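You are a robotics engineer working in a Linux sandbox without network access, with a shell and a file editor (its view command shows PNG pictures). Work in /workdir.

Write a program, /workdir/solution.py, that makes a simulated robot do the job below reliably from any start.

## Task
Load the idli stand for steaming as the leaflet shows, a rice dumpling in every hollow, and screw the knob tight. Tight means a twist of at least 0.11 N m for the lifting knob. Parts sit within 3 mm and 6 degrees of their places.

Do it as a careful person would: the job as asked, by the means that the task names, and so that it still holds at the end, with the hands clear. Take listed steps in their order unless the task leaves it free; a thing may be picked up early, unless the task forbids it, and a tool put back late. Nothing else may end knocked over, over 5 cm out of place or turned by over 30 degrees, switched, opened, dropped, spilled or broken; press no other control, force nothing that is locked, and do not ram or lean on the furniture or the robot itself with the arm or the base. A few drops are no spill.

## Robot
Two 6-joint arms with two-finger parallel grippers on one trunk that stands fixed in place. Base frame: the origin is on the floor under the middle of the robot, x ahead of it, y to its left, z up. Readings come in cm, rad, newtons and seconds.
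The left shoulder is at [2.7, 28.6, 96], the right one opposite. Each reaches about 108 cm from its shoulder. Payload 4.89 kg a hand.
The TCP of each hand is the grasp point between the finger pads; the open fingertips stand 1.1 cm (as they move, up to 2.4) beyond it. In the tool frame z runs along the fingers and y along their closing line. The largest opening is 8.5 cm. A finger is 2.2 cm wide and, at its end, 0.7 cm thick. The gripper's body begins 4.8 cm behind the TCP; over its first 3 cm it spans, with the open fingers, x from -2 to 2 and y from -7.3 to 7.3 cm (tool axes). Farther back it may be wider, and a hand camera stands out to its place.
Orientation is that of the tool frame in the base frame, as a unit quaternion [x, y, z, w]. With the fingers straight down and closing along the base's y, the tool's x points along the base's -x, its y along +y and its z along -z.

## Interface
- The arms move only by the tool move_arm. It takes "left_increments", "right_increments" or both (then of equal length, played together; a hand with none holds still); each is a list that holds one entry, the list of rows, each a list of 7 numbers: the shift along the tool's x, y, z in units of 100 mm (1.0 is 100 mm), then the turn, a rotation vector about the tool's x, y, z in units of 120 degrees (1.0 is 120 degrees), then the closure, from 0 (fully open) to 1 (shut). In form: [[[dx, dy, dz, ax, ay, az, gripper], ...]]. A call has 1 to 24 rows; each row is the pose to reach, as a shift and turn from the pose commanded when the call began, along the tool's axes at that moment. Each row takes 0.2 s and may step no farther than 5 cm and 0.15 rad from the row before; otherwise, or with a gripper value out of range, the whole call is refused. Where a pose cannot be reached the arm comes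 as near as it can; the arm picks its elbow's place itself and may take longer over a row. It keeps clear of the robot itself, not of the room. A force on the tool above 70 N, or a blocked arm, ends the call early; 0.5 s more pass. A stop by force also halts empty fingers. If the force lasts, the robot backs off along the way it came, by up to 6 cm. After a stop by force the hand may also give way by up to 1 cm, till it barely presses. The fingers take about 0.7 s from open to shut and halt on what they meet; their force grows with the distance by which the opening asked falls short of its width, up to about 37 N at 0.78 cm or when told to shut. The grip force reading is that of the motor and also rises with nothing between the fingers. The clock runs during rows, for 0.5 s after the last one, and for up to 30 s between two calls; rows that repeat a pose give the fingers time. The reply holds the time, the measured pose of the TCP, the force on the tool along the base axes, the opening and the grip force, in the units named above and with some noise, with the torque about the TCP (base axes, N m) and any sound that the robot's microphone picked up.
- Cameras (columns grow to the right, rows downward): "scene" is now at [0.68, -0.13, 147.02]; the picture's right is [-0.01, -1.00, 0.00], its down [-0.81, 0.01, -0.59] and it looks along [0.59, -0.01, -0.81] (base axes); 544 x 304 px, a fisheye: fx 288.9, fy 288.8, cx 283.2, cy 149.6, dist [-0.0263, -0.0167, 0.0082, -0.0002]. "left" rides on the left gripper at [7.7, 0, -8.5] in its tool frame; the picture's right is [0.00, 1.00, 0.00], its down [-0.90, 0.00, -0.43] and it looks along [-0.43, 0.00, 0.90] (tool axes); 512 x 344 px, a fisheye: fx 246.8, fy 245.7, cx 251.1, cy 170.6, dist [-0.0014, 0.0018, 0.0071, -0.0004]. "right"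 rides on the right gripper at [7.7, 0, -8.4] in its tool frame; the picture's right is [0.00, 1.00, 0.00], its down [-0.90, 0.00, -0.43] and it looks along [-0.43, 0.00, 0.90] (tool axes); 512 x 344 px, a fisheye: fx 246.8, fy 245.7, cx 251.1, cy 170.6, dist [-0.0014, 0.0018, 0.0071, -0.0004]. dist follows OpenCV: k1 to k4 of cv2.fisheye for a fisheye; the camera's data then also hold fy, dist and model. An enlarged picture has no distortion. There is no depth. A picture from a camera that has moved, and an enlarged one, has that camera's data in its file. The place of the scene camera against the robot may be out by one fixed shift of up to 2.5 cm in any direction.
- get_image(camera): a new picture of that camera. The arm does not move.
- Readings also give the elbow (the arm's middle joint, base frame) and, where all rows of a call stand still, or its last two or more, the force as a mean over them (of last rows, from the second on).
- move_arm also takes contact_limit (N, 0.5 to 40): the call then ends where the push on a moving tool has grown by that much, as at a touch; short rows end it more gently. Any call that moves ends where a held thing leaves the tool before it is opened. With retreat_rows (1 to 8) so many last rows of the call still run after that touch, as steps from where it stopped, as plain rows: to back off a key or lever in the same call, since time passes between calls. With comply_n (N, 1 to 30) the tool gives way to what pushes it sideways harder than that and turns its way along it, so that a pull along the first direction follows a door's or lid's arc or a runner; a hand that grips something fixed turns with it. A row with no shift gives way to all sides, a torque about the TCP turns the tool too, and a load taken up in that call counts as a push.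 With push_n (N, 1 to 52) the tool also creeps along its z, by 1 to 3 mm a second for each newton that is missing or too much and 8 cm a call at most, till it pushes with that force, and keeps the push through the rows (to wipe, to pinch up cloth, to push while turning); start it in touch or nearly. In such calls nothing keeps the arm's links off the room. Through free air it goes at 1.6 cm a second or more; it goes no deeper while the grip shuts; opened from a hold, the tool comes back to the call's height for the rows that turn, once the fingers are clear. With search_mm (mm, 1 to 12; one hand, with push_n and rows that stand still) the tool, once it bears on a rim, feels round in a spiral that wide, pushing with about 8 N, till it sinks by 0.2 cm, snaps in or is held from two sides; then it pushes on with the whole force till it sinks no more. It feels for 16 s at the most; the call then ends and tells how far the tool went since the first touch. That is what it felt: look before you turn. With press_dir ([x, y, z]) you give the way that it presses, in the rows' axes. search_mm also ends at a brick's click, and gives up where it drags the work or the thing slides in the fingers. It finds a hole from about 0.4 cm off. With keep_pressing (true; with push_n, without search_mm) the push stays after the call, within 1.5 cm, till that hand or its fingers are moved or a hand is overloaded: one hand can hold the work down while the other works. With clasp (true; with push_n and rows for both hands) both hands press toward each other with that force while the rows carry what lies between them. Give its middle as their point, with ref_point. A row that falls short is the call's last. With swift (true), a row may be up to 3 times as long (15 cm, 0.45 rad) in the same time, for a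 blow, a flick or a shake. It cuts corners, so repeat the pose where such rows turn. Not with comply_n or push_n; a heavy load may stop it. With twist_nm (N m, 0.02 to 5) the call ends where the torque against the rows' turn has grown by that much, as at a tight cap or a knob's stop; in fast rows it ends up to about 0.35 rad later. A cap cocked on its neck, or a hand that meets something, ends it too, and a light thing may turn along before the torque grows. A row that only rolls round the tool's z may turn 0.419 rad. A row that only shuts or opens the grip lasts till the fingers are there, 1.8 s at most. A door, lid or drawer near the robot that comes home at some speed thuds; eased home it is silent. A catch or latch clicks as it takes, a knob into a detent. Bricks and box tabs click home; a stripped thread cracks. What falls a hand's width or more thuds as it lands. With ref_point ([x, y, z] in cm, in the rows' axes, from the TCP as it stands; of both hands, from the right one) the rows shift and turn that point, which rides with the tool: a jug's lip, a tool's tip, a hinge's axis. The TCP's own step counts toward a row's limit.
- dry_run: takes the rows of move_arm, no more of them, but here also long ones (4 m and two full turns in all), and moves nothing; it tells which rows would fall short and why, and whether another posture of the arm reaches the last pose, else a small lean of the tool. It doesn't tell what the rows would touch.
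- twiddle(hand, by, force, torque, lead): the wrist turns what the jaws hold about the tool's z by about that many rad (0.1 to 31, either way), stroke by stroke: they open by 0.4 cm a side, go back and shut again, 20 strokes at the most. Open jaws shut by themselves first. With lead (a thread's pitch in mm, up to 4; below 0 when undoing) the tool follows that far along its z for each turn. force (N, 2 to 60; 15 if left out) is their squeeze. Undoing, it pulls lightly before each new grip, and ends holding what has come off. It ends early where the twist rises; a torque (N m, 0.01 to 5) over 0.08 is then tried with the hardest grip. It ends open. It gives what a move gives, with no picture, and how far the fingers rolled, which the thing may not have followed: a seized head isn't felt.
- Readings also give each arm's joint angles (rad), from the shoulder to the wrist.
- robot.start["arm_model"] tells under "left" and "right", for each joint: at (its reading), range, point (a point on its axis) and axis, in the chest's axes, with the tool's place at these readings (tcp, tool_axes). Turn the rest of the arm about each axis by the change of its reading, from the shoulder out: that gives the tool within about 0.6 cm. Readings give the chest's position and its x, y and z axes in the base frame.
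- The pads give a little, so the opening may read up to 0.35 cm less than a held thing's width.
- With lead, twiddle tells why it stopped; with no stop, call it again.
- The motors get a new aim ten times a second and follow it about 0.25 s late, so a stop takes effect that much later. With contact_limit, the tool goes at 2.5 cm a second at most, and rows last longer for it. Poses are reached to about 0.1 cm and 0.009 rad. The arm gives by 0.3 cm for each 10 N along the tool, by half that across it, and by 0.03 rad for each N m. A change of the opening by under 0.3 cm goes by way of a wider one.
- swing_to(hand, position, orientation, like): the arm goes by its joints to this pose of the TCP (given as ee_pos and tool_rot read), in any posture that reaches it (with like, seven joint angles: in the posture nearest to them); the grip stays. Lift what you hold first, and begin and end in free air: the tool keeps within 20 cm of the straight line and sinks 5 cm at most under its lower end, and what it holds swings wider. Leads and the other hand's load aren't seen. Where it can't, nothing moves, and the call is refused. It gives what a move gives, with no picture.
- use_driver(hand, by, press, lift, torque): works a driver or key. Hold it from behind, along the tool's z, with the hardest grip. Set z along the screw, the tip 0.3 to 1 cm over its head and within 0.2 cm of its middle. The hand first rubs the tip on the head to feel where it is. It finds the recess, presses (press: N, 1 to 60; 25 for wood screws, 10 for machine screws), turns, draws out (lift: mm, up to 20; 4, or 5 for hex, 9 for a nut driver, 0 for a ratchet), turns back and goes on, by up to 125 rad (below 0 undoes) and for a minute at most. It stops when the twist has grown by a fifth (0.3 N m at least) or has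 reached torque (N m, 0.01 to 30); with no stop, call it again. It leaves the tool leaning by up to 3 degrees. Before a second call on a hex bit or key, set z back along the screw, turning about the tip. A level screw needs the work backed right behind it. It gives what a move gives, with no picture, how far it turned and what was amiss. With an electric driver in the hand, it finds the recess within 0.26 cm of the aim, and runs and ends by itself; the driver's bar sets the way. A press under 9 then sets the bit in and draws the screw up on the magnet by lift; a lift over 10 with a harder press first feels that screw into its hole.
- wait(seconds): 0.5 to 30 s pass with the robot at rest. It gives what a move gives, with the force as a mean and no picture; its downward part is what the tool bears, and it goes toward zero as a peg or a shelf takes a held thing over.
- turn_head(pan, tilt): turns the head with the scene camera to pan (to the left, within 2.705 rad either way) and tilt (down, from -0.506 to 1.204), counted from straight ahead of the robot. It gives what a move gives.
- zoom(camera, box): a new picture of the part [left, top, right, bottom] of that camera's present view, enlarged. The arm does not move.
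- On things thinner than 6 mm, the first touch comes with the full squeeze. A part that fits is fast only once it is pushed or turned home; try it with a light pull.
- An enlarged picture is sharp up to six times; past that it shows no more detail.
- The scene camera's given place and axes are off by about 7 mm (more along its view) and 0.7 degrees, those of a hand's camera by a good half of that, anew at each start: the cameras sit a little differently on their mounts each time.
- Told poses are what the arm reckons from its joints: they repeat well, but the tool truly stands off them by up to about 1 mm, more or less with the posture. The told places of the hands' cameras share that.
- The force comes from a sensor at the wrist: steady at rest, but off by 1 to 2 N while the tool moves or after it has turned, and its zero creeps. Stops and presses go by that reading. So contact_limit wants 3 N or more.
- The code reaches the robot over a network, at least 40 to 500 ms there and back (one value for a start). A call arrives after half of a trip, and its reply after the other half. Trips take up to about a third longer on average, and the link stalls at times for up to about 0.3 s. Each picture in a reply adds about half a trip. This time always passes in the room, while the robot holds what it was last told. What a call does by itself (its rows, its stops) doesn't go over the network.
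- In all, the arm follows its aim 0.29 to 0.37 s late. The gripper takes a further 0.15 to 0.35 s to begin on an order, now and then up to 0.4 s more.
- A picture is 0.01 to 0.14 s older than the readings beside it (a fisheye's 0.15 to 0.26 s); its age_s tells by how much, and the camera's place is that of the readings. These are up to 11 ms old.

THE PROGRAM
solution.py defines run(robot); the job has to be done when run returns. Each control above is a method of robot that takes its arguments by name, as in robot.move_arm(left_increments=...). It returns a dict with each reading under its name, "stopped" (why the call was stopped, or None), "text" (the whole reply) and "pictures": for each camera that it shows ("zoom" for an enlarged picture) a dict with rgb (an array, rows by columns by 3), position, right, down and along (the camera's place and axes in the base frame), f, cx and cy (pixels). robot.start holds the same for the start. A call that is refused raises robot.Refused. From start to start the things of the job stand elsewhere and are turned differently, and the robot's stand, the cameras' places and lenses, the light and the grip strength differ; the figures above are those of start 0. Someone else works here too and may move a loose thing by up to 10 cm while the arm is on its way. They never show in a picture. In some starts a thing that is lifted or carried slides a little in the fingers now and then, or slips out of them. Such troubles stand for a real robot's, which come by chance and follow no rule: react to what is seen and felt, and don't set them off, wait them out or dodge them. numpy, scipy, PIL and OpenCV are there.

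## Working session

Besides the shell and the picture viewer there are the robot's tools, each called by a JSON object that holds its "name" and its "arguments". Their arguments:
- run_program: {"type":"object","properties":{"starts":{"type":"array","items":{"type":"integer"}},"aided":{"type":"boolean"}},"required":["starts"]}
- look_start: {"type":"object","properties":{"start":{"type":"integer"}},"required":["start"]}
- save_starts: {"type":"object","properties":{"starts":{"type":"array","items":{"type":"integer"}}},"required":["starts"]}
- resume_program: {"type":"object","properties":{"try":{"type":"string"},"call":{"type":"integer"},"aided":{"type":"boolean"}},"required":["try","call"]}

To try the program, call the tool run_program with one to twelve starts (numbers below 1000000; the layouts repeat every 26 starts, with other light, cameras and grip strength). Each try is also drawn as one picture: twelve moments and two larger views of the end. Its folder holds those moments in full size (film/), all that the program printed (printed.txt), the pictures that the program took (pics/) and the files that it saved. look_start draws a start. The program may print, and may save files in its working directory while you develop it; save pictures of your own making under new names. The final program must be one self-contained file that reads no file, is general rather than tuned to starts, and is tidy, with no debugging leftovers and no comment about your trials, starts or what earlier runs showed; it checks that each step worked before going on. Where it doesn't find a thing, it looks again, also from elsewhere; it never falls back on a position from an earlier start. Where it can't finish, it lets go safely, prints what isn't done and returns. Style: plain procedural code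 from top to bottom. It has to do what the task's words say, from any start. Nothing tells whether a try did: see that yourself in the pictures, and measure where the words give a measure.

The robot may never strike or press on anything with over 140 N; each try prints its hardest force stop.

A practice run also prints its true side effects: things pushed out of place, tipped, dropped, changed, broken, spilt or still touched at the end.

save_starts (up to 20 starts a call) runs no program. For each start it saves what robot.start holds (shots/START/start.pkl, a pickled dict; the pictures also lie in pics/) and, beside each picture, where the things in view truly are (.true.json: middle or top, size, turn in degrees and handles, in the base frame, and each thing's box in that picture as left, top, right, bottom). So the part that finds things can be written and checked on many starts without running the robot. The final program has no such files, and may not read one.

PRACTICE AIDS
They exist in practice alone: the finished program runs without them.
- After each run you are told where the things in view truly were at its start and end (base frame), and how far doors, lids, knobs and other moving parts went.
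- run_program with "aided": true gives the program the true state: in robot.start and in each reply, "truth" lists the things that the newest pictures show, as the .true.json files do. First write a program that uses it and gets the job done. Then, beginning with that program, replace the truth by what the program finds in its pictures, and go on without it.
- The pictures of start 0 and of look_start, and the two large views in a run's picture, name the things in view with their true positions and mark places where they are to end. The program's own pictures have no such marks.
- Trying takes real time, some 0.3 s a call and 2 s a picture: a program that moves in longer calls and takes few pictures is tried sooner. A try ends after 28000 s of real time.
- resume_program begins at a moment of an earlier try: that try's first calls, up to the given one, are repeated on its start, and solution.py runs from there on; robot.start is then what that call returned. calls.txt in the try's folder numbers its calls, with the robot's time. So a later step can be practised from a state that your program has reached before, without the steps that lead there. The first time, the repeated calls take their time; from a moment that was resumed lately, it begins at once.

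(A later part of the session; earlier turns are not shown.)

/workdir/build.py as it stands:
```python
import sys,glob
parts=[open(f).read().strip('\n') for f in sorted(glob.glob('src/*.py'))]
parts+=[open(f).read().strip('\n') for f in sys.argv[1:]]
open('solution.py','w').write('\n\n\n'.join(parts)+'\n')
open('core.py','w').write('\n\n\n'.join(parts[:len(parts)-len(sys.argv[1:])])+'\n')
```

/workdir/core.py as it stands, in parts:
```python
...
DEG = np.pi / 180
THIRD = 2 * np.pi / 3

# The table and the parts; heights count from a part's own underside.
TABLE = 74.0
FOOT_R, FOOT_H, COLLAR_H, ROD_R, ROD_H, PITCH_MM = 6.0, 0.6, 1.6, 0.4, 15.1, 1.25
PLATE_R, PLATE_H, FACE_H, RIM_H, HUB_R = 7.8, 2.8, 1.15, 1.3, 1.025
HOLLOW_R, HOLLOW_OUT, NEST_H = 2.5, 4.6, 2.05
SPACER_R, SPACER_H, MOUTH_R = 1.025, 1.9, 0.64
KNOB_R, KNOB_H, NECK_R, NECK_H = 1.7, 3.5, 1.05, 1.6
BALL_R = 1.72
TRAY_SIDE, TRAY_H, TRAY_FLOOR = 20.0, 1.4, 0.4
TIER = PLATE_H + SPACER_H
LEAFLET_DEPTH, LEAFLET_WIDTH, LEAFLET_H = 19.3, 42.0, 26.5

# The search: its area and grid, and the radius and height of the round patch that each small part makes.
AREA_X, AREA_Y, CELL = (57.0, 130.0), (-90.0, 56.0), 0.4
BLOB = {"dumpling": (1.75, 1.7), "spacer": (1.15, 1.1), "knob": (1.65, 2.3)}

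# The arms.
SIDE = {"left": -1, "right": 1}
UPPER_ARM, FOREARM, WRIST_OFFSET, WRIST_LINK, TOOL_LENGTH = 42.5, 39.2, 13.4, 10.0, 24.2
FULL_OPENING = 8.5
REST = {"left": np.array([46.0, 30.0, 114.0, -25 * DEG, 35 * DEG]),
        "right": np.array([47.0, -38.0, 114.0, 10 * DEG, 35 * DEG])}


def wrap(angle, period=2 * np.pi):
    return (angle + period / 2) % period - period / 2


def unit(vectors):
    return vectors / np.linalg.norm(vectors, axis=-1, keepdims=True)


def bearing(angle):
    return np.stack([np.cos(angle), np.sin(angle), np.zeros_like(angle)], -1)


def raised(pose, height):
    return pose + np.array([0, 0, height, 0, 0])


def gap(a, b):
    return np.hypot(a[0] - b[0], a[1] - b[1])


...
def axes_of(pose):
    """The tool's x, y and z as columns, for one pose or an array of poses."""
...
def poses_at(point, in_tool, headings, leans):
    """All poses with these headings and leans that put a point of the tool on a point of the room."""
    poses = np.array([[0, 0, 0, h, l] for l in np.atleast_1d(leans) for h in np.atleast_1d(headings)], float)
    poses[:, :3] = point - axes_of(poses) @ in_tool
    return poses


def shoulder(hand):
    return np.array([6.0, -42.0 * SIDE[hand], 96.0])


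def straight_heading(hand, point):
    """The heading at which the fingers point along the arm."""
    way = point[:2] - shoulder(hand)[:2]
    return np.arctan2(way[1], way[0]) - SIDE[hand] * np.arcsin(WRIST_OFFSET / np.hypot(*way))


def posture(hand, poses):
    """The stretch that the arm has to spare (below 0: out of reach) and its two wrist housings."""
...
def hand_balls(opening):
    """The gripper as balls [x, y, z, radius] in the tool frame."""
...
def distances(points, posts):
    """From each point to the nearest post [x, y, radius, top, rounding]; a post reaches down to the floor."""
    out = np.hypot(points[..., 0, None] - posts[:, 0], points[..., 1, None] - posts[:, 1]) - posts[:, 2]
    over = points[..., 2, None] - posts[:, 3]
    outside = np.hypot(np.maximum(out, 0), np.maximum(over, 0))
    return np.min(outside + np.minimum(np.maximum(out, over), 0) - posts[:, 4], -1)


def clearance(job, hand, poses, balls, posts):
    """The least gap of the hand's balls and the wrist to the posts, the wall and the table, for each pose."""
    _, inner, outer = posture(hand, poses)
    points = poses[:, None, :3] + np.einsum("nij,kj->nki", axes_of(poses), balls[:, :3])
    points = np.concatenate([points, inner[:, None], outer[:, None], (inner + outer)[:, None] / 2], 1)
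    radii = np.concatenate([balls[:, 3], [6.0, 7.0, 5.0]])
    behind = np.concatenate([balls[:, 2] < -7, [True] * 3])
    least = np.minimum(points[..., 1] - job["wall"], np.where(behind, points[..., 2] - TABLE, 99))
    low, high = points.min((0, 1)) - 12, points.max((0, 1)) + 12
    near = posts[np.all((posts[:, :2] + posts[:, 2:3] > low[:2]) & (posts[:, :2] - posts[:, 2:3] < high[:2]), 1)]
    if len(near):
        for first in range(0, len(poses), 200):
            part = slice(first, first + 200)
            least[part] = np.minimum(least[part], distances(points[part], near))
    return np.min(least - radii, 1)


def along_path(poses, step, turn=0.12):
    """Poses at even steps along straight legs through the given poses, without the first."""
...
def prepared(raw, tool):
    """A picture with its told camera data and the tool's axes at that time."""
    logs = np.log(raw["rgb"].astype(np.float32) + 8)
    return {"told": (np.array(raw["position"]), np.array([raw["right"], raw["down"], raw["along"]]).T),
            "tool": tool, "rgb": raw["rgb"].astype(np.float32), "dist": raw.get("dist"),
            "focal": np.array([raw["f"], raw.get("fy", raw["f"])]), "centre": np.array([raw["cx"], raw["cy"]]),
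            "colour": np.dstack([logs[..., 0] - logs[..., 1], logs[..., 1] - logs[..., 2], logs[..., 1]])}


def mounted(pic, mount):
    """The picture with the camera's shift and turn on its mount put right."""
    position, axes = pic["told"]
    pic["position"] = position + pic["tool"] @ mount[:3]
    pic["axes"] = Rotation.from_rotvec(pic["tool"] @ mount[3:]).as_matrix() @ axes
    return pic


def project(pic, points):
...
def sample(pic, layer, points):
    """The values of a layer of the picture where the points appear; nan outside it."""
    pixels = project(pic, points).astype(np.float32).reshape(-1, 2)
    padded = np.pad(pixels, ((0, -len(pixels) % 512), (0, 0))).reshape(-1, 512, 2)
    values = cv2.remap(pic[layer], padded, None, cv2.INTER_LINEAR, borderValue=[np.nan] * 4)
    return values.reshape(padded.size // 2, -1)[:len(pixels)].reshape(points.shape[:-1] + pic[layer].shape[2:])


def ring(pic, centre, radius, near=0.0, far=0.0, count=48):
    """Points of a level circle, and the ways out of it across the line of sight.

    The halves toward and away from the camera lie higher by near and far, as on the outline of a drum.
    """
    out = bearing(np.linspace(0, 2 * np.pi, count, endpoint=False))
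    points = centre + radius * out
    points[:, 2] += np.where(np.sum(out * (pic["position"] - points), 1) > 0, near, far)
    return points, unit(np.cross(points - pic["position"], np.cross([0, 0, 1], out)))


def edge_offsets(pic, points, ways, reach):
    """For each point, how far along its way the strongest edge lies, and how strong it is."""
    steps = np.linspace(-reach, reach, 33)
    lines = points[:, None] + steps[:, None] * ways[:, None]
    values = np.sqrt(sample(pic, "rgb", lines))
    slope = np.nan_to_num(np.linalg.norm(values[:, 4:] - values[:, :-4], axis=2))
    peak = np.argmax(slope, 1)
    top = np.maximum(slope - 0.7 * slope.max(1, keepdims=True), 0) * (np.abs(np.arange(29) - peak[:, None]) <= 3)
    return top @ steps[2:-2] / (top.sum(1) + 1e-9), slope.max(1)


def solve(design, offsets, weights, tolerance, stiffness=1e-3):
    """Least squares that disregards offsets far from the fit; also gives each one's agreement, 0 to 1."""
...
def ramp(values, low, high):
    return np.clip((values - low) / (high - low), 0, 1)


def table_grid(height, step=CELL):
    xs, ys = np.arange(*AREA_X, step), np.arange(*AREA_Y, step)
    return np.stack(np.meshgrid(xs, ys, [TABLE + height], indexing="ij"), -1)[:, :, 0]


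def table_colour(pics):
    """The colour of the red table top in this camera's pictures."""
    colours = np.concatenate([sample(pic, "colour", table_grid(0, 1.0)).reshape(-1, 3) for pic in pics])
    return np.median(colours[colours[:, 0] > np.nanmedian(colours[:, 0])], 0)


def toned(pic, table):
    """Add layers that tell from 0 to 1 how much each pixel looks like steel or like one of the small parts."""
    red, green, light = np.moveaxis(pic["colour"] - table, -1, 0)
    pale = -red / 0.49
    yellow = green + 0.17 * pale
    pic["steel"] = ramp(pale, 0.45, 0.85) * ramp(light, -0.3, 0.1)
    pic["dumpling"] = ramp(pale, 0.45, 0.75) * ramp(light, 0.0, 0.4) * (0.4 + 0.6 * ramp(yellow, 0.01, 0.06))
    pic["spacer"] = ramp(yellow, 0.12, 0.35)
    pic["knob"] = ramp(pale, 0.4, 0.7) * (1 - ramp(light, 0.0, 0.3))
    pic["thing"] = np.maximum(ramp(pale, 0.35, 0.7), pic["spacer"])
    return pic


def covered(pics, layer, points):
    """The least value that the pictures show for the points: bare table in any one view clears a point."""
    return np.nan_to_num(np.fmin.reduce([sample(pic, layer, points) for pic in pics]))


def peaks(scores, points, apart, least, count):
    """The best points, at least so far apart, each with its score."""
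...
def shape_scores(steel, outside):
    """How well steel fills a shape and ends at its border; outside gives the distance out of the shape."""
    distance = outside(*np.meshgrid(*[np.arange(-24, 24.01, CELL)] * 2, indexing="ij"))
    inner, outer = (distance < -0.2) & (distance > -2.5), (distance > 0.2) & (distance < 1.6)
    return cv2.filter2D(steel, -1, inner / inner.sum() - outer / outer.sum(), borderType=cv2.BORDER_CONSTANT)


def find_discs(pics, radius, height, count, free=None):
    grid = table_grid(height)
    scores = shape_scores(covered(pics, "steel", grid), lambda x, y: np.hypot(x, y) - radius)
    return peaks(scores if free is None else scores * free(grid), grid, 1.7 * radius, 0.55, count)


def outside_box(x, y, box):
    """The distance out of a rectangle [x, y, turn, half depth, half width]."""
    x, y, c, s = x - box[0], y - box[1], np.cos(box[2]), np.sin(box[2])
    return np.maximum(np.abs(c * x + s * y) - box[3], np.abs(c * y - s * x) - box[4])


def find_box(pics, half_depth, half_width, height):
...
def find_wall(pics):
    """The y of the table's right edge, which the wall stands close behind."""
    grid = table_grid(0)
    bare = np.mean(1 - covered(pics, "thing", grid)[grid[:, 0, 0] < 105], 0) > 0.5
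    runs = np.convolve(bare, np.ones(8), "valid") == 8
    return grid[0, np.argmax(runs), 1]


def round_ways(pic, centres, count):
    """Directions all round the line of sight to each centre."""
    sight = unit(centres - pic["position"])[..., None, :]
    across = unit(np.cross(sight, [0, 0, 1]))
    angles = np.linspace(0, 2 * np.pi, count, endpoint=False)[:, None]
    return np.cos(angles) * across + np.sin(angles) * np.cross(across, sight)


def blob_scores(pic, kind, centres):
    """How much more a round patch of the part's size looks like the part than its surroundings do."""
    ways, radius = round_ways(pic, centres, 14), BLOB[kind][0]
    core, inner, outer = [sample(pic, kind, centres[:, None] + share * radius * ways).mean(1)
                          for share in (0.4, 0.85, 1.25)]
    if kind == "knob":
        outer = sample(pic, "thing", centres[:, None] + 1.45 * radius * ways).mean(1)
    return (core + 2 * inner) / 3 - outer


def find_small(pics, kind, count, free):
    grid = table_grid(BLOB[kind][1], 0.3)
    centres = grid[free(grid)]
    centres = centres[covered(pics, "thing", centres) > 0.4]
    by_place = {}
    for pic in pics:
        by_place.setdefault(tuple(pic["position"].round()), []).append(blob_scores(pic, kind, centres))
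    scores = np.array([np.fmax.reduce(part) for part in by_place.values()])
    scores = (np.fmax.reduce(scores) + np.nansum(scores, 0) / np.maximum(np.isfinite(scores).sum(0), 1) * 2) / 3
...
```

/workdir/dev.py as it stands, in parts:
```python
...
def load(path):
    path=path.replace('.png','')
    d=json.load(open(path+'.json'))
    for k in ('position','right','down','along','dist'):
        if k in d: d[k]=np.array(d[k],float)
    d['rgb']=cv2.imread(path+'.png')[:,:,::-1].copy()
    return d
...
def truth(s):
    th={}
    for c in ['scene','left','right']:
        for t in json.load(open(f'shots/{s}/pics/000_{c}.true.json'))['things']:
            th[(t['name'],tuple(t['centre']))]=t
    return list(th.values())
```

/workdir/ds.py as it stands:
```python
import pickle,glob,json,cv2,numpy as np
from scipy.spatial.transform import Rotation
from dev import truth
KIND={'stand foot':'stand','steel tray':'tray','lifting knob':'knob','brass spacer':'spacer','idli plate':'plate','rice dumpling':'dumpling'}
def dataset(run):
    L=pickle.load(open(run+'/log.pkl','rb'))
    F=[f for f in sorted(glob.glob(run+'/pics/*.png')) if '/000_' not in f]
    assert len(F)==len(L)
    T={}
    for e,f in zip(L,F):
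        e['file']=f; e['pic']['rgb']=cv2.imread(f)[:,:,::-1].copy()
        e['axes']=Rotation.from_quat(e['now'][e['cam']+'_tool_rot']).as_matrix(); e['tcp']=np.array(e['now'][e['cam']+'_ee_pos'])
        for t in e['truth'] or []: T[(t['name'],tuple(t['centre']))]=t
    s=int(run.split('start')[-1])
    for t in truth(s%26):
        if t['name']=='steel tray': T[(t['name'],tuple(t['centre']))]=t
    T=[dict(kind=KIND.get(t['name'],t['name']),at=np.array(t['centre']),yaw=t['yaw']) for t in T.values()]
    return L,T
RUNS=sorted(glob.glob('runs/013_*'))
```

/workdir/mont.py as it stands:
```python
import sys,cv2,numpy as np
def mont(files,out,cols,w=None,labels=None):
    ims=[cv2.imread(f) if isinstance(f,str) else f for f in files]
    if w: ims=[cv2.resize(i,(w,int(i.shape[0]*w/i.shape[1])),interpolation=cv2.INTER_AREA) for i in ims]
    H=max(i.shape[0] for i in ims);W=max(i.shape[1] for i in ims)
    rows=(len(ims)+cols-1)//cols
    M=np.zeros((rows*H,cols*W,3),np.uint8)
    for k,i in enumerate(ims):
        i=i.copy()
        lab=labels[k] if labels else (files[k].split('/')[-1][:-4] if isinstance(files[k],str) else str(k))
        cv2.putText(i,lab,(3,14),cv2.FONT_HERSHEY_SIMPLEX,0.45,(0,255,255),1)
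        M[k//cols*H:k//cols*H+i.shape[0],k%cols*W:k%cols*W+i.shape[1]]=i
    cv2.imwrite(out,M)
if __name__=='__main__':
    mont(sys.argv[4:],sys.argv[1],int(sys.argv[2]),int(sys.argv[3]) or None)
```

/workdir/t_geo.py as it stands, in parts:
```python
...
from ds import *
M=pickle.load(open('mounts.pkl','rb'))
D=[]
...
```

```bash
cd /workdir && python3 - <<'E'
s=open('src/c_see.py').read()
a=s.index('def ring(');b=s.index('def edge_offsets')
s=s[:a]+'''def round_ways(pic, centres, count):
    """Directions all round the line of sight to each centre."""
    sight = unit(centres - pic["position"])[..., None, :]
    across = unit(np.cross(sight, [0, 0, 1]))
    angles = np.linspace(0, 2 * np.pi, count, endpoint=False)[:, None]
    return np.cos(angles) * across + np.sin(angles) * np.cross(across, sight)


def outline(pic, kind, base, axes):
    """Points on the edges that a part shows, and the ways out across them, square to the line of sight."""
    if kind == "dumpling":
        centre = base + [0, 0, BALL_H]
        ways = round_ways(pic, centre, 32)
        return centre + BALL_R * ways, ways
    eye, points, tangents = (pic["position"] - base) @ axes, [], []
    for x, y, radius, near, far, count in CIRCLES[kind]:
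        out = bearing(np.linspace(0, 2 * np.pi, count, endpoint=False))
        circle = [x, y, 0] + radius * out
        circle[:, 2] = np.where(np.sum(out * (eye - circle), 1) > 0, near, far)
        points.append(circle)
        tangents.append(np.cross([0, 0, 1], out))
    points, tangents = np.concatenate(points), np.concatenate(tangents)
    return base + points @ axes.T, unit(np.cross(points - eye, tangents)) @ axes.T


'''+s[b:]
s+='''

def fit(pic, kind, base, axes, freedoms, reaches=(0.8, 0.45, 0.3, 0.3)):
    """Move a part till its edges lie on those of the picture, and tell what share of them does.

    Each freedom is a row [shift, turn about the base]; the longer the row, the more readily it is used.
    """
    for reach in reaches:
        points, ways = outline(pic, kind, base, axes)
        offsets, strengths = edge_offsets(pic, points, ways, reach)
        weights = np.minimum(strengths / 1.2, 1)
        design = np.hstack([ways, np.cross(points - base, ways)]) @ freedoms.T
        change, agree = solve(np.column_stack([design, np.full(len(ways), 0.2)]), offsets, weights,
                              0.03 + reach / 5, 0.1)
        twist = change[:-1] @ freedoms
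        base, axes = base + twist[:3], Rotation.from_rotvec(twist[3:]).as_matrix() @ axes
    return base, axes, np.mean(agree * (strengths > 0.35))


def turned(yaw):
    return Rotation.from_rotvec([0, 0, yaw]).as_matrix()


def yaw_of(axes):
    return np.arctan2(axes[1, 0] - axes[0, 1], axes[0, 0] + axes[1, 1])


def hollows_of(base, axes, height=FACE_H):
    return base + (HOLLOW_OUT * bearing(THIRD * np.arange(3)) + [0, 0, height]) @ axes.T


def hollows_yaw(pic, base):
    """The turn of a level plate at which its hollows are most darkly rimmed."""
    yaws = np.arange(0, THIRD, 2 * DEG)
    centres = np.array([hollows_of(base, turned(yaw)) for yaw in yaws])[:, :, None]
    out = bearing(np.linspace(0, 2 * np.pi, 24, endpoint=False))
    inner, outer = [sample(pic, "colour", centres + (HOLLOW_R + step) * out)[..., 2] for step in (-0.25, 0.25)]
    return yaws[np.argmax(np.nan_to_num(np.clip(outer - inner, -0.04, 0.12)).sum((1, 2)))]
'''
open('src/c_see.py','w').write(s)
s=open('src/d_find.py').read()
a=s.index('def round_ways(');b=s.index('def blob_scores')
s=s[:a]+s[b:]
s=s.replace('pic["spacer"] = ramp(yellow, 0.12, 0.35)','pic["spacer"] = ramp(yellow, 0.12, 0.35) * ramp(light, -1.3, -0.8)')
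open('src/d_find.py','w').write(s)
s=open('src/a_head.py').read()
a=s.index('# The table and the parts');b=s.index('# The arms.')
s=s[:a]+'''# The table and the parts; heights count from a part's own underside.
TABLE = 74.0
FOOT_R, FOOT_H, COLLAR_H, ROD_R, ROD_H, PITCH_MM = 6.04, 0.85, 1.6, 0.4, 15.1, 1.25
PLATE_R, PLATE_H, FACE_H, HUB_R, BORE_R = 7.75, 2.8, 1.32, 1.05, 0.44
HOLLOW_R, HOLLOW_OUT, NEST_H = 2.45, 4.47, 0.38
SPACER_H = 1.9
KNOB_R, KNOB_H = 1.7, 3.5
BALL_R, BALL_H = 1.76, 1.68
TRAY_SIDE, TRAY_H, TRAY_FLOOR = 20.0, 1.4, 0.4
LEAFLET_DEPTH, LEAFLET_WIDTH, LEAFLET_H = 19.3, 42.0, 26.5
TIER = PLATE_H + SPACER_H

# The round edges of the parts: x, y, radius, height of the near and of the far half, number of points.
CIRCLES = {"foot": [(0, 0, FOOT_R, FOOT_H, FOOT_H, 48)],
           "plate": [(0, 0, PLATE_R, 1.2, 1.5, 48), (0, 0, BORE_R, PLATE_H, 2.55, 12)]
           + [(HOLLOW_OUT * np.cos(a), HOLLOW_OUT * np.sin(a), HOLLOW_R, FACE_H, FACE_H, 24)
              for a in THIRD * np.arange(3)],
           "spacer": [(0, 0, HUB_R, 1.93, 1.97, 32), (0, 0, BORE_R, 1.8, 1.7, 16)],
           "knob": [(0, 0, 1.64, 1.95, 3.25, 40)]}
SLIDE = np.eye(6)[:2]
SLIDE_AND_TURN = np.diag([1, 1, 0, 0, 0, 0.2])[[0, 1, 5]]

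# The search: its area and grid, and the radius and height of the round patch that each small part makes.
AREA_X, AREA_Y, CELL = (57.0, 130.0), (-90.0, 56.0), 0.4
BLOB = {"dumpling": (1.75, 1.7), "spacer": (1.15, 1.1), "knob": (1.65, 2.3)}

'''+s[b:]
open('src/a_head.py','w').write(s)
E
python3 build.py; cat > t_fit.py <<'E'
from core import *
from ds import *
M=pickle.load(open('mounts.pkl','rb'))
rng=np.random.default_rng(0);S={}
for r in RUNS:
    L,T=dataset(r)
    for e in L:
        if e['tag'] in('rest','survey'): continue
        p=mounted(prepared(e['pic'],e['axes']),M[r,e['cam']][:6])
        for t in T:
            k=t['kind'].replace('stand','foot')
            if k not in('foot','plate','spacer','knob','dumpling'): continue
            c=np.array([*(t['at'][:2]+M[r,e['cam']][7:9]),74.4 if k=='dumpling' and t['at'][2]>75.9 else 74])
            uv=project(p,c)
            if np.linalg.norm(c-p['position'])>(36 if k in('foot','plate') else 24) or not(40<uv[1]<170 and 130<uv[0]<380): continue
            c0=c+[*rng.uniform(-.5,.5,2),0];ey=0
            if k=='plate':
                b,a,q=fit(p,k,c0,turned(hollows_yaw(p,c0)),SLIDE_AND_TURN);ey=wrap(yaw_of(a)-(t['yaw']-90)*DEG,THIRD)/DEG
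            else: b,a,q=fit(p,k,c0,np.eye(3),SLIDE)
            f=unit((c-p['position'])*[1,1,0]);err=[(b-c)@f,(b-c)@np.cross([0,0,1],f),ey,q]
            S.setdefault(k+('T' if c[2]>74.1 else ''),[]).append(err)
            if np.hypot(*err[:2])>0.2 or abs(ey)>2: print(e['file'][9:],k,np.round(uv),np.round(err,2))
for k,v in S.items(): v=np.array(v);print(k,len(v),'mean',np.round(v.mean(0),3),'std',np.round(v.std(0),3),'min q %.2f'%v[:,3].min())
E
python3 t_fit.py
```

```text
start26/pics/032_left.png plate [249. 121.] [  0.     0.   -53.34   0.35]
start29/pics/045_right.png spacer [367. 126.] [-0.16  0.38  0.    0.37]
start39/pics/015_right.png plate [137.  69.] [-1.000e-02 -1.000e-02 -5.637e+01  3.100e-01]
start39/pics/018_right.png plate [179.  73.] [8.000e-02 1.000e-02 5.569e+01 2.800e-01]
start43/pics/039_left.png plate [249. 122.] [ 2.000e-02  2.000e-02 -3.918e+01  3.100e-01]
start51/pics/051_right.png spacer [287. 137.] [-0.35  0.6   0.    0.33]
foot 34 mean [-0.011 -0.022  0.     0.831] std [0.035 0.028 0.    0.039] min q 0.75
plate 43 mean [-0.014  0.012 -2.2    0.566] std [ 0.039  0.05  15.593  0.102] min q 0.28
spacer 24 mean [-0.016  0.041  0.     0.781] std [0.085 0.146 0.    0.149] min q 0.33
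dumpling 19 mean [0.022 0.005 0.    0.927] std [0.03  0.026 0.    0.042] min q 0.82
knob 12 mean [-0.017  0.019  0.     0.594] std [0.034 0.037 0.    0.065] min q 0.51
dumplingT 15 mean [ 0.029 -0.02   0.     0.714] std [0.036 0.036 0.    0.098] min q 0.51
```

```bash
cd /workdir
python3 - <<'E'
s=open('src/a_head.py').read()
s=s.replace('''# The arms.
''','''# How each part is held: a point of the tool, the height on the part's axis where it goes, and the part's width there.
GRIP = {"foot": (np.array([0, 0, 0.8]), 12.5, 0.8), "plate": (np.array([0.95, 0, 2.37]), 1.58, 2.0),
        "spacer": (np.array([0.95, 0, 2.37]), 0.3, 2.05), "knob": (np.array([0, 0, 1.2]), 2.6, 3.35),
        "dumpling": (np.array([0, 0, 1.4]), BALL_H, 3.5)}
LEANS = {"foot": [25, 30, 35, 40, 45], "plate": [36, 32, 28, 40, 24, 44], "spacer": [27, 22, 32, 38, 44, 50],
         "knob": [15, 8, 22, 30, 38, 44, 50], "dumpling": [22, 15, 28, 8, 34, 40, 46, 52]}
HEADINGS = np.arange(-100, 101, 4) * DEG
HOVER, PLAY = 11.0, 0.75

# The arms.
''')
s=s.replace('SLIDE = np.eye','CIRCLES["rim"] = CIRCLES["plate"][:1]\nSLIDE = np.eye')
open('src/a_head.py','w').write(s)
s=open('src/b_arm.py').read()
s=s.replace('''    return np.min(least - radii, 1)''','''    return np.min(least - radii - 0.3 * behind, 1)''')
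open('src/b_arm.py','w').write(s)
E
cat > src/e_plan.py <<'E'
# ---------------------------------------------------------------- planning

def seat(job, kind):
    """Where the underside of the next plate or spacer belongs, or that of the knob when it is screwed home."""
    height = COLLAR_H + PLATE_H * job["plates"] + SPACER_H * job["spacers"]
    return job["stand"] + [0, 0, height if kind != "knob" else COLLAR_H + 2 * TIER + PLATE_H]


def top_plate(job):
    return job["stand"] + [0, 0, COLLAR_H + TIER * (job["plates"] - 1)]


def part_posts(kind, base):
    shapes = {"dumpling": [(0, BALL_H, BALL_R)], "spacer": [(HUB_R, SPACER_H, 0)], "knob": [(KNOB_R, KNOB_H, 0)],
              "plate": [(PLATE_R, 1.5, 0), (HUB_R, PLATE_H, 0)], "foot": [(FOOT_R, FOOT_H, 0), (ROD_R, ROD_H, 0)]}
    return [[base[0], base[1], radius, base[2] + top, rounding] for radius, top, rounding in shapes[kind]]


def box_posts(box, spots):
    """Posts [ahead, aside, radius, height] that stand on a rectangle, in the room's axes."""
    spots = np.array(spots)
    places = box[:2] + spots[:, :2] @ turned(box[2])[:2, :2].T
    return np.column_stack([places, spots[:, 2], TABLE + spots[:, 3], np.zeros(len(spots))]).tolist()


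def obstacles(job, without=None):
    """Everything on the table as posts, but for one loose thing or the stand."""
    posts = [post for thing in job["things"] if thing is not without
             for post in part_posts(thing["kind"], thing["base"])]
    if without != "stand":
        posts += part_posts("foot", job["stand"])
    if job["plates"]:
        posts += part_posts("plate", top_plate(job) - [0, 0, 1.2])[:1]
        for nest in hollows_of(top_plate(job), turned(job["yaw"]), NEST_H)[sorted(job["filled"])]:
            posts += part_posts("dumpling", nest)
    if job["tray"] is not None:
        rim = TRAY_SIDE / 2 - 0.3
        posts += box_posts(job["tray"], [[a, b, 0.4, TRAY_H] for run in np.linspace(-rim, rim, 28)
                                         for side in (-rim, rim) for a, b in ((run, side), (side, run))])
    if job["leaflet"] is not None:
        depth, width = LEAFLET_DEPTH / 2, LEAFLET_WIDTH / 2 - 1
        posts += box_posts(job["leaflet"], [[a, b, 1.6, LEAFLET_H * min(1.1 - abs(a) / depth, 1)]
                                            for a in np.linspace(1.2 - depth, depth - 1.2, 7)
                                            for b in np.linspace(-width, width, 19)])
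    return np.array(posts)


def grip_poses(kind, base, headings, leans, point=None):
    return poses_at(base + [0, 0, GRIP[kind][1]], GRIP[kind][0] if point is None else point, headings, leans)


def rate_grips(job, hand, kind, base, rise, leans, posts):
    """Grips on a part for each lean and heading, and how well the open hand can go down to them from a height."""
    headings = straight_heading(hand, base) + HEADINGS
    poses = grip_poses(kind, base, headings, leans)
    spare = np.minimum(posture(hand, poses)[0], posture(hand, raised(poses, rise))[0])
    scores = np.full(len(poses), -9.0)
    reached = np.flatnonzero(spare > 0.3)
    if len(reached):
        balls = hand_balls(GRIP[kind][2] + 2 * PLAY)
        room = np.min([clearance(job, hand, raised(poses[reached], height), balls, posts)
                       for height in (0, 2, 5, 8, rise)], 0)
        scores[reached] = np.where(room > 0.05, 1 + np.minimum(room, 0.7), room) - 0.1 / spare[reached]
    scores = scores.reshape(len(leans), -1) - 0.12 * np.abs(HEADINGS) - 0.02 * np.arange(len(leans))[:, None]
    return poses.reshape(len(leans), -1, 5), scores


def rise_over_rod(kind, base):
    """How far over its place a part must be for it and the fingertips to clear the rod."""
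    return TABLE + ROD_H + 1.3 - base[2]


def plan_transfer(job, hand, kind, thing, target, turn=None):
    """The best grip at a thing and at its target, at one lean, with its score (over 0: it can be done).

    With turn, the heading is to change by that much, give or take thirds of a circle.
    """
    leans = np.array(LEANS[kind]) * DEG
    picks, pick_scores = rate_grips(job, hand, kind, thing["base"], HOVER, leans, obstacles(job, thing))
    puts, put_scores = rate_grips(job, hand, kind, target, rise_over_rod(kind, target), leans, obstacles(job, thing))
    a, b = pick_scores[:, :, None], put_scores[:, None]
    scores = 0.8 * np.minimum(a, b) + 0.1 * (a + b)
    if turn is not None:
        left = np.abs(wrap(turn - puts[:, None, :, 3] + picks[:, :, None, 3], THIRD))
        scores = scores * np.where(scores > 0, np.where(left < 2.1 * DEG, 1, 0.4 - 0.3 * left), 1)
    lean, pick, put = np.unravel_index(np.argmax(scores), scores.shape)
    return scores[lean, pick, put], picks[lean, pick], puts[lean, put]


def load_balls(kind, lean):
    """The part in the hand as balls in the tool frame."""
    balls = {"dumpling": [[0, 0, BALL_H, BALL_R]], "spacer": [[0, 0, 1.0, 1.3]], "knob": [[0, 0, 1.8, 1.9]]}.get(kind)
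    if balls is None:
        spokes = bearing(np.arange(24) * 15 * DEG)
        edge = PLATE_R if kind == "plate" else FOOT_R
        balls = [[*(share * (edge - 0.7) * out + [0, 0, 0.8]), 0.9] for out in spokes for share in (0.5, 1)]
    balls = np.array(balls, float)
    balls[:, :3] = GRIP[kind][0] + (balls[:, :3] - [0, 0, GRIP[kind][1]]) @ axes_of(np.array([0, 0, 0, 0, lean]))
    return balls


def plan_way(job, hand, start, goal, balls, posts):
    """A clear way between two poses that is low at the lower end and level for some way at the higher one."""
    low, high = sorted([start, goal], key=lambda pose: pose[2])
    ways = []
    for level, lift, back in itertools.product((20, 200), (0, 5, 12), (0, 12, 25)):
        corner = high + (low - high) * min(level / (gap(low, high) + 1e-6), 1)
        corner[2] = high[2] + lift
        middle = (corner + raised(high, lift)) / 2 - [back, 0, 0, 0, 0]
        bends = [corner, middle, raised(high, lift)]
        ways.append((level / 50 + lift + back, (bends if low is start else bends[::-1]) + [goal]))
    needed = min(1.5, *clearance(job, hand, np.array([start, goal]), balls, posts)) - 0.1
    for _, way in sorted(ways, key=lambda entry: entry[0]):
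        path = along_path([start, *way], 1.5)
        if posture(hand, path)[0].min() > 0 and clearance(job, hand, path, balls, posts).min() > needed:
            return way
    return None


def stand_spot(job):
    """The nearest free spot where both arms can work on the stand; its own place if that will do."""
    spots = np.vstack([job["stand"], table_grid(0, 0.5).reshape(-1, 3)])
    reach = [np.hypot(*(spots - shoulder(hand))[:, :2].T) - STAND_REACH[hand] for hand in SIDE]
    spots = spots[(np.maximum(*reach) < 0) & (spots[:, 0] > 66)]
    if gap(spots[0], job["stand"]) == 0:
        return spots[0]
    room = distances(spots, obstacles(job, "stand"))
    cost = np.hypot(*(spots - job["stand"])[:, :2].T) + 3 * np.maximum(PLATE_R + 1.5 - room, 0)
    cost[room < PLATE_R + 0.3] = np.inf
    return spots[np.argmin(cost)] if np.isfinite(cost.min()) else None
E
sed -i 's/^FULL_OPENING = 8.5/FULL_OPENING = 8.5\nSTAND_REACH = {"left": 100.0, "right": 87.0}/' src/a_head.py
python3 build.py; cat > layouts.py <<'E'
# all 26 layouts (truth merged from shots and runs)
import pickle,glob,numpy as np
from dev import truth
from ds import KIND
def layout(s):
    T={(t['name'],tuple(t['centre'])):t for t in truth(s)}
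    for r in glob.glob('runs/013_*'):
        if int(r.split('start')[-1])%26==s:
            for e in pickle.load(open(r+'/log.pkl','rb')):
                for t in e['truth']: T[(t['name'],tuple(t['centre']))]=t
    return [dict(kind=KIND.get(t['name'],t['name']),at=np.array(t['centre']),yaw=t['yaw']) for t in T.values()]
E
cat > t_lay.py <<'E'
from core import *
from layouts import *
import collections
LAY={}
for s in range(26):
    st=pickle.load(open(f'shots/{s}/start.pkl','rb'))
    P=[]
    for c in ('scene',):
        p=mounted(prepared(st['pictures'][c],np.eye(3)),np.zeros(6));P.append(toned(p,table_colour([p])))
    T=layout(s)
    stand=[t for t in T if t['kind']=='stand'][0]['at']
    F=find_discs(P,6,.85,1);F2=find_discs(P,7.75,1.4,3)
    d=np.median([min((t['at']-f[0] for t in T if t['kind'] in('plate','stand')),key=lambda v:np.hypot(*v[:2])) for f in F+F2],0)[:2]
    tray=find_box(P,10,10,1);leaf=None;g=table_grid(0);steel=covered(P,'steel',g);best=[]
    for turn in np.arange(-15,16,3)*DEG:
        sc=shape_scores(steel,lambda x,y:np.where(x<0,outside_box(x,y,[0,0,turn,4,21]),9))
        best+=[(q,[*at[:2],turn]) for at,q in peaks(sc*(g[...,0]>95)*(g[...,1]<15),g,1,0.2,1)]
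    q,leaf=max(best);leaf=[leaf[0]+5.65+d[0],leaf[1]+d[1],leaf[2],9.65,21]
    if tray: tray[0]+=d[0];tray[1]+=d[1]
    LAY[s]=dict(T=T,tray=tray,leaflet=leaf)
    print(s,list(collections.Counter(t['kind'] for t in T).items())[1:5],np.round(tray[:2],1) if tray else None,np.round(leaf[:2],1),round(leaf[2]/DEG),'%.2f'%q,'%.1f'%(find_wall(P)+d[1]))
pickle.dump(LAY,open('lay.pkl','wb'))
E
python3 t_lay.py | sed "s/[(',)]//g"
```

```text
0 [plate 3 dumpling 9 spacer 2 knob 1] [ 80.  -42.8] [120.4  -8. ] -9 0.83 -75.6
1 [plate 3 dumpling 9 spacer 2 knob 1] [ 78.  -47.4] [111.3 -12.2] 3 0.87 -80.6
2 [plate 3 dumpling 9 spacer 2 knob 1] [ 74.2 -36.9] [112.6 -14.1] -3 0.90 -68.5
3 [plate 3 dumpling 9 spacer 2 knob 1] [ 74.5 -46.3] [112.9 -27.1] 9 0.90 -77.5
4 [plate 3 dumpling 9 spacer 2 knob 1] [ 76.2 -36.5] [114.6  -0.5] -3 0.84 -69.7
5 [plate 3 dumpling 8 spacer 2 tray 1] [ 78.9 -47. ] [116.6 -27. ] -3 0.82 -78.2
6 [plate 3 dumpling 9 spacer 2 knob 1] [ 75.1 -38.5] [109.5  -5.3] 6 0.84 -71.7
7 [plate 3 dumpling 9 spacer 2 knob 1] [ 76.2 -42.6] [112.6 -12.2] 6 0.80 -73.8
8 [plate 3 dumpling 9 spacer 2 knob 1] [ 74.8 -41.9] [110.5 -10.3] 0 0.88 -73.5
9 [plate 3 dumpling 9 spacer 2 knob 1] [ 80.3 -38. ] [120.7 -12. ] -6 0.86 -70.8
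10 [plate 3 dumpling 9 spacer 2 knob 1] [ 80.8 -37.4] [116.4  -9.8] -6 0.81 -69.4
11 [plate 3 dumpling 9 spacer 2 knob 1] [ 74.8 -42.5] [113.2 -19.3] 15 0.88 -74.5
12 [plate 3 dumpling 9 spacer 2 knob 1] [ 75.5 -42.5] [112.3  -7.3] 3 0.80 -74.9
13 [plate 3 dumpling 9 spacer 2 knob 1] [ 75.  -42.8] [115. -20.] 3 0.74 -75.2
14 [plate 3 dumpling 9 spacer 2 knob 1] [ 75.  -46.5] [112.6 -11.3] -3 0.66 -77.7
15 [plate 3 dumpling 9 spacer 2 knob 1] [ 79.2 -37.2] [117.3  -8.8] -15 0.79 -69.2
16 [plate 3 dumpling 9 spacer 2 knob 1] [ 73.8 -37.6] [109.1  -6. ] -3 0.83 -69.6
17 [plate 3 dumpling 9 spacer 2 knob 1] [ 74.9 -42.1] [112.1  -5.6] -3 0.81 -73.7
18 [plate 3 dumpling 9 spacer 2 knob 1] [ 75.7 -42.8] [114.1 -10.8] 3 0.86 -74.8
19 [plate 3 dumpling 9 spacer 2 knob 1] [ 74.8 -37.6] [115.2 -14.4] 6 0.85 -69.6
20 [plate 3 dumpling 9 spacer 2 knob 1] [ 74.7 -42.6] [113.2 -14.2] 3 0.86 -75.0
21 [plate 3 dumpling 9 spacer 2 knob 1] [ 74.1 -42.3] [111.7 -17.9] 0 0.70 -74.7
22 [plate 3 dumpling 9 spacer 2 knob 1] [ 75.  -36.5] [112.6  -6.1] -6 0.86 -68.5
23 [plate 3 dumpling 9 spacer 2 knob 1] [ 73.7 -42.2] [110.9 -16.2] 0 0.86 -74.2
24 [plate 3 dumpling 9 spacer 2 knob 1] [ 72.9 -38.8] [110.9  -1.6] -3 0.76 -69.2
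25 [plate 3 dumpling 9 spacer 2 knob 1] [ 73.8 -37.9] [113.5  -2.7] -3 0.70 -69.5
```

```bash
cd /workdir && cat > t_plan.py <<'E'
from core import *
import pickle,sys,time
LAY=pickle.load(open('lay.pkl','rb'))
def way(job,h,a,b,kind,load,thing,tag,out):
    balls=hand_balls(GRIP[kind][2]+2*PLAY*(not load))
    if load: balls=np.vstack([balls,load_balls(kind,b[4])])
    w=plan_way(job,h,a,b,balls,obstacles(job,thing if load else None))
    if w is None: out.append('NOWAY-'+tag)
for s in [int(a) for a in sys.argv[1:]] or range(26):
    L=LAY[s];t0=time.time()
    th=[dict(kind=t['kind'],base=np.array([*t['at'][:2],74.4 if t['at'][2]>76 else 74]),yaw=(t['yaw']-90)*DEG) for t in L['T'] if t['kind'] in('plate','dumpling','spacer','knob')]
    st=np.array([*[t for t in L['T'] if t['kind']=='stand'][0]['at'][:2],74])
    job=dict(things=th,stand=st,plates=0,spacers=0,filled=set(),yaw=0,tray=L['tray'],leaflet=L['leaflet'],wall=round((L['tray'][1]-32)))
    out=[];sp=stand_spot(job)
    if sp is None: out.append('NOSPOT')
    elif gap(sp,st)>0: out.append('shift %.1f %s'%(gap(sp,st),np.round(sp-st,1)[:2]));job['stand']=sp
    now=dict(REST)
    def do(h,kind,target,turn=None):
        c=sorted([t for t in job['things'] if t['kind']==kind],key=lambda t:gap(t['base'],job['stand']))
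        if not c: return None
        res=[]
        for t in c:
            res.append((*plan_transfer(job,h,kind,t,target,None if turn is None else turn-t['yaw']),t))
            if res[-1][0]>1.0: break
        sc,a,b,t=max(res,key=lambda r:r[0])
        out.append('%s%.1f/%d'%(kind[0],sc,round(a[4]/DEG))+('*' if t is not c[0] else '')+('!!' if sc<0.3 else ''))
        way(job,h,now[h],raised(a,HOVER),kind,0,t,'to',out)
        top=raised(b,rise_over_rod(kind,target))
        way(job,h,raised(a,5),top,kind,1,t,'carry',out);now[h]=top
        job['things']=[x for x in job['things'] if x is not t]
        return t,a,b
    for tier in range(3):
        t,a,b=do('left','plate',seat(job,'plate'),job['yaw'] if tier else None)
        y=t['yaw']+b[3]-a[3]
        if tier and abs(wrap(y-job['yaw'],THIRD))>2.2*DEG: out.append('turn%d'%(wrap(y-job['yaw'],THIRD)/DEG))
        if not tier: job['yaw']=y
        job['plates']+=1;job['filled']=set()
        way(job,'left',now['left'],REST['left'],'plate',0,None,'rest',out);now['left']=REST['left']
        H=hollows_of(top_plate(job),turned(job['yaw']),NEST_H)
        for k in np.argsort([-gap(h,shoulder('right')) for h in H]):
            do('right','dumpling',H[k]+[0,0,0.4]);job['filled'].add(k)
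        if tier<2: do('right','spacer',seat(job,'spacer'));job['spacers']+=1
        else: do('right','knob',seat(job,'knob')+[0,0,0.7])
        way(job,'right',now['right'],REST['right'],'plate',0,None,'rest',out);now['right']=REST['right']
    print(s,' '.join(out),'%.0fs'%(time.time()-t0),flush=True)
E
(python3 t_plan.py $(seq 0 2 25) > /tmp/a.txt &  python3 t_plan.py $(seq 1 2 25) > /tmp/b.txt; wait); sort -n /tmp/a.txt /tmp/b.txt
```

```text
0 p1.7/36 d1.5/22 d1.6/22 d1.6/22 s1.7/27 p1.7/36 d1.7/15 d1.3/22 d1.7/22 s1.7/27 p1.7/36 d1.6/28 d1.6/22 d1.7/22 k1.6/22 15s
1 shift 3.1 [-3.1  0.4] p1.7/36 d1.5/28 d1.6/22 d1.7/22 s1.6/32 p1.7/36 d1.6/15 d1.6/22 d1.7/22 s1.7/27 p1.6/36 d1.6/22 d1.6/22 d1.7/22 k1.7/15 13s
2 p1.7/36 d1.5/22 d1.6/22 d1.7/22 s1.7/27 p1.6/36 d1.6/15 d1.6/22 d1.6/22 s1.6/22 p1.7/36 d1.7/22 d1.6/22 d1.7/22 k1.7/15 14s
3 p1.7/36 d1.6/22 d1.6/22 d1.7/22 s1.7/27 p1.7/36 d1.6/15 d1.6/22 d1.7/22 s1.7/27 p1.7/36 d1.7/22 d1.6/22 d1.7/22 k1.7/15 14s
4 p1.7/36 d1.5/22 d1.6/22 d1.6/28 s1.5/27 p1.6/36 d1.6/15 d1.6/22 d1.7/22 s1.7/27 p1.6/36 d1.7/22 d1.6/22 d1.7/22 k1.6/15 14s
5 p1.7/36 d1.5/22 d1.6/22 d1.7/22 s1.7/27 p1.7/36 d1.6/15 d1.6/22 d1.7/22 s1.6/27 p1.6/36 d1.7/22 d1.6/22 10s
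6 p1.7/36 d1.1/46 d1.7/22 d1.7/22 s1.6/27 p1.7/36 d1.7/15 d1.7/22 d1.7/22 s1.7/27 p1.7/36 d1.6/22 d1.6/22 d1.7/22 k1.7/15 13s
7 shift 1.7 [-1.2 -1.2] p1.7/36 d1.4/46 d1.6/22 d1.7/22 s1.7/27 p1.7/36 d1.6/15 d1.6/22 d1.7/22 s1.7/27 p1.6/36 d1.7/22 d1.6/22 d1.7/22 k1.6/30 12s
8 shift 4.1 [-3.6 -2. ] p1.7/36 d1.5/28 d1.6/22 d1.7/22 s1.7/27 p1.7/36 d1.6/15 d1.6/22 d1.7/22 s1.7/27 p1.7/36 d1.6/22 d1.6/22 d1.7/22 k1.6/38 12s
9 p1.7/36 d1.5/22 d1.6/22 d1.7/22 s1.7/27 p1.7/36 d1.6/15 d1.6/22 d1.6/22 s1.7/27 p1.6/36 d1.7/22 d1.6/22 d1.7/22 k-1.5/22!! 10s
10 p1.7/36 d1.0/40* d1.7/22 d1.7/22 s1.7/27 p1.6/36 d1.7/15 d1.7/22 d1.7/22 s1.7/27 p1.6/36 d1.6/34 d1.6/22 d1.7/22 k1.7/15 20s
11 p1.7/36 d1.5/22 d1.6/22 d1.7/22 s1.7/27 p1.7/36 d1.6/15 d1.6/22 d1.7/22 s1.6/27 p1.7/36 d1.7/22 d1.6/22 d1.7/22 k1.7/15 12s
12 p1.7/36 d1.5/22 d1.7/22 d1.7/22 s1.7/27 p1.7/36 d1.7/15 d1.7/22 d1.7/22 s1.7/27 p1.7/36 d1.7/22 d1.7/22 d1.7/22 k1.7/15 13s
13 p1.7/36 d1.5/22 d1.6/22 d1.5/15 s1.6/27 p1.7/36 d1.5/15 d1.3/46 d1.0/46 s1.7/27 p1.7/36 d1.7/22 d1.6/22 d1.6/22 k1.7/15 11s
14 p1.7/36 d1.5/22 d1.7/22 d1.7/22 s1.7/27 p1.6/36 d1.7/15 d1.7/22 d1.7/22 s1.6/38 p1.7/36 d1.3/15 d1.7/22 d1.7/22 k1.6/30 16s
15 shift 1.0 [-0.9  0.4] p1.7/36 d1.4/34 d1.6/22 d1.7/22 s1.7/27 p1.7/36 d1.6/15 d1.6/22 d1.7/22 s1.7/27 p1.7/36 d1.7/22 d1.6/22 d1.7/22 k1.7/15 16s
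16 p1.7/36 d1.5/22 d1.6/22 d1.7/22 s1.7/27 p1.7/36 d1.6/15 d1.6/22 d1.5/22 s1.7/27 p1.7/36 d1.7/22 d1.6/22 d1.7/22 k-0.4/50!! NOWAY-to NOWAY-carry 15s
17 NOSPOT p1.4/44 NOWAY-carry d1.6/22 d1.6/22 d1.7/22 s1.6/27 p1.4/44 NOWAY-carry d1.6/22 d1.6/15 d1.7/22 s1.7/27 p1.4/44 NOWAY-carry d1.7/22 d1.7/22 d1.7/22 k1.7/15 16s
18 p1.7/36 d1.5/22 d1.6/22 d1.7/22 s1.7/27 p1.6/36 d1.6/15 d1.6/22 d1.7/22 s1.7/27 p1.7/36 d1.7/22 d1.6/22 d1.6/22 k1.6/22 12s
19 p1.7/36 d1.5/22 d1.7/22 d1.7/15 s1.7/27 p1.7/36 d1.6/15 d1.3/15 d1.7/22 s1.7/27 p1.6/36 d1.7/22 d1.6/22 d1.7/22 k1.7/15 15s
20 shift 4.5 [-1.8 -4.1] p1.7/36 d1.4/46 d1.6/22 d1.7/22 s1.6/27 p1.7/36 d1.6/15 d1.6/22 d1.6/34 s1.7/27 p1.6/36 d1.7/22 d1.6/22 d1.7/22 k1.7/15 10s
21 p1.7/36 d1.2/8 NOWAY-carry d1.7/22 d1.7/22 s1.7/27 p1.6/36 d1.6/15 NOWAY-carry d1.7/22 d1.7/22 s1.7/27 p1.7/36 d1.7/22 d1.7/22 d1.7/22 k1.7/15 13s
22 shift 10.0 [-4.3 -9. ] p1.7/36 d1.4/46 d1.6/22 d1.7/22 s1.6/27 p1.7/36 d1.6/15 d1.6/22 d1.7/22 s1.7/27 p1.7/36 d1.7/22 d1.6/22 d1.7/22 k1.6/30 12s
23 shift 1.5 [-1.4 -0.5] p1.7/36 d1.6/22 d1.6/22 d1.7/22 s1.7/27 p1.6/36 d1.6/15 d1.6/22 d1.7/22 s1.7/27 p1.6/36 d1.7/22 d1.6/22 d1.7/22 k1.7/15 13s
24 p1.7/36 d1.5/22 d1.6/22 d1.7/22 s1.7/27 p1.7/36 d1.6/15 d1.6/22 d1.6/22 s1.7/27 p1.6/36 d1.7/22 d1.6/22 d1.7/22 k-0.3/50!! 12s
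25 p1.7/36 d1.5/22 d1.6/22 d1.7/22 s1.0/50 p1.7/36 d1.6/15 d1.6/22 d1.7/22 s1.7/27 p1.7/36 d1.5/22 d1.6/22 d1.7/22 k1.6/22 11s
```

```bash
cd /workdir && cat > t_draw.py <<'E'
from core import *
import pickle,sys
from mont import mont
LAY=pickle.load(open('lay.pkl','rb'));ims=[]
for s in map(int,sys.argv[1:]):
    L=LAY[s]
    th=[dict(kind=t['kind'],base=np.array([*t['at'][:2],74])) for t in L['T'] if t['kind'] in('plate','dumpling','spacer','knob')]
    st=np.array([*[t for t in L['T'] if t['kind']=='stand'][0]['at'][:2],74])
    job=dict(things=th,stand=st,plates=0,spacers=0,filled=set(),yaw=0,tray=L['tray'],leaflet=L['leaflet'])
    im=np.full((350,600,3),255,np.uint8);px=lambda p:(int((45-p[1])*5),int((125-p[0])*5))
    for p in obstacles(job): cv2.circle(im,px(p),int((p[2]+p[4])*5),(90,90,90),1)
    for t in th:
        if t['kind'] in('knob','spacer'): cv2.circle(im,px(t['base']),7,(0,0,0) if t['kind']=='knob' else (0,180,255),-1)
    cv2.circle(im,px(st),39,(0,0,255),1)
    for h in SIDE: cv2.circle(im,px(shoulder(h)),int(STAND_REACH[h]*5),(255,100,0),1)
    cv2.putText(im,str(s),(570,340),0,.5,(0,0,0));ims.append(im)
mont(ims,'/tmp/m.png',3)
E
python3 t_draw.py 9 16 24 17 22 21 25 20 8
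```

```text
(no output)
```

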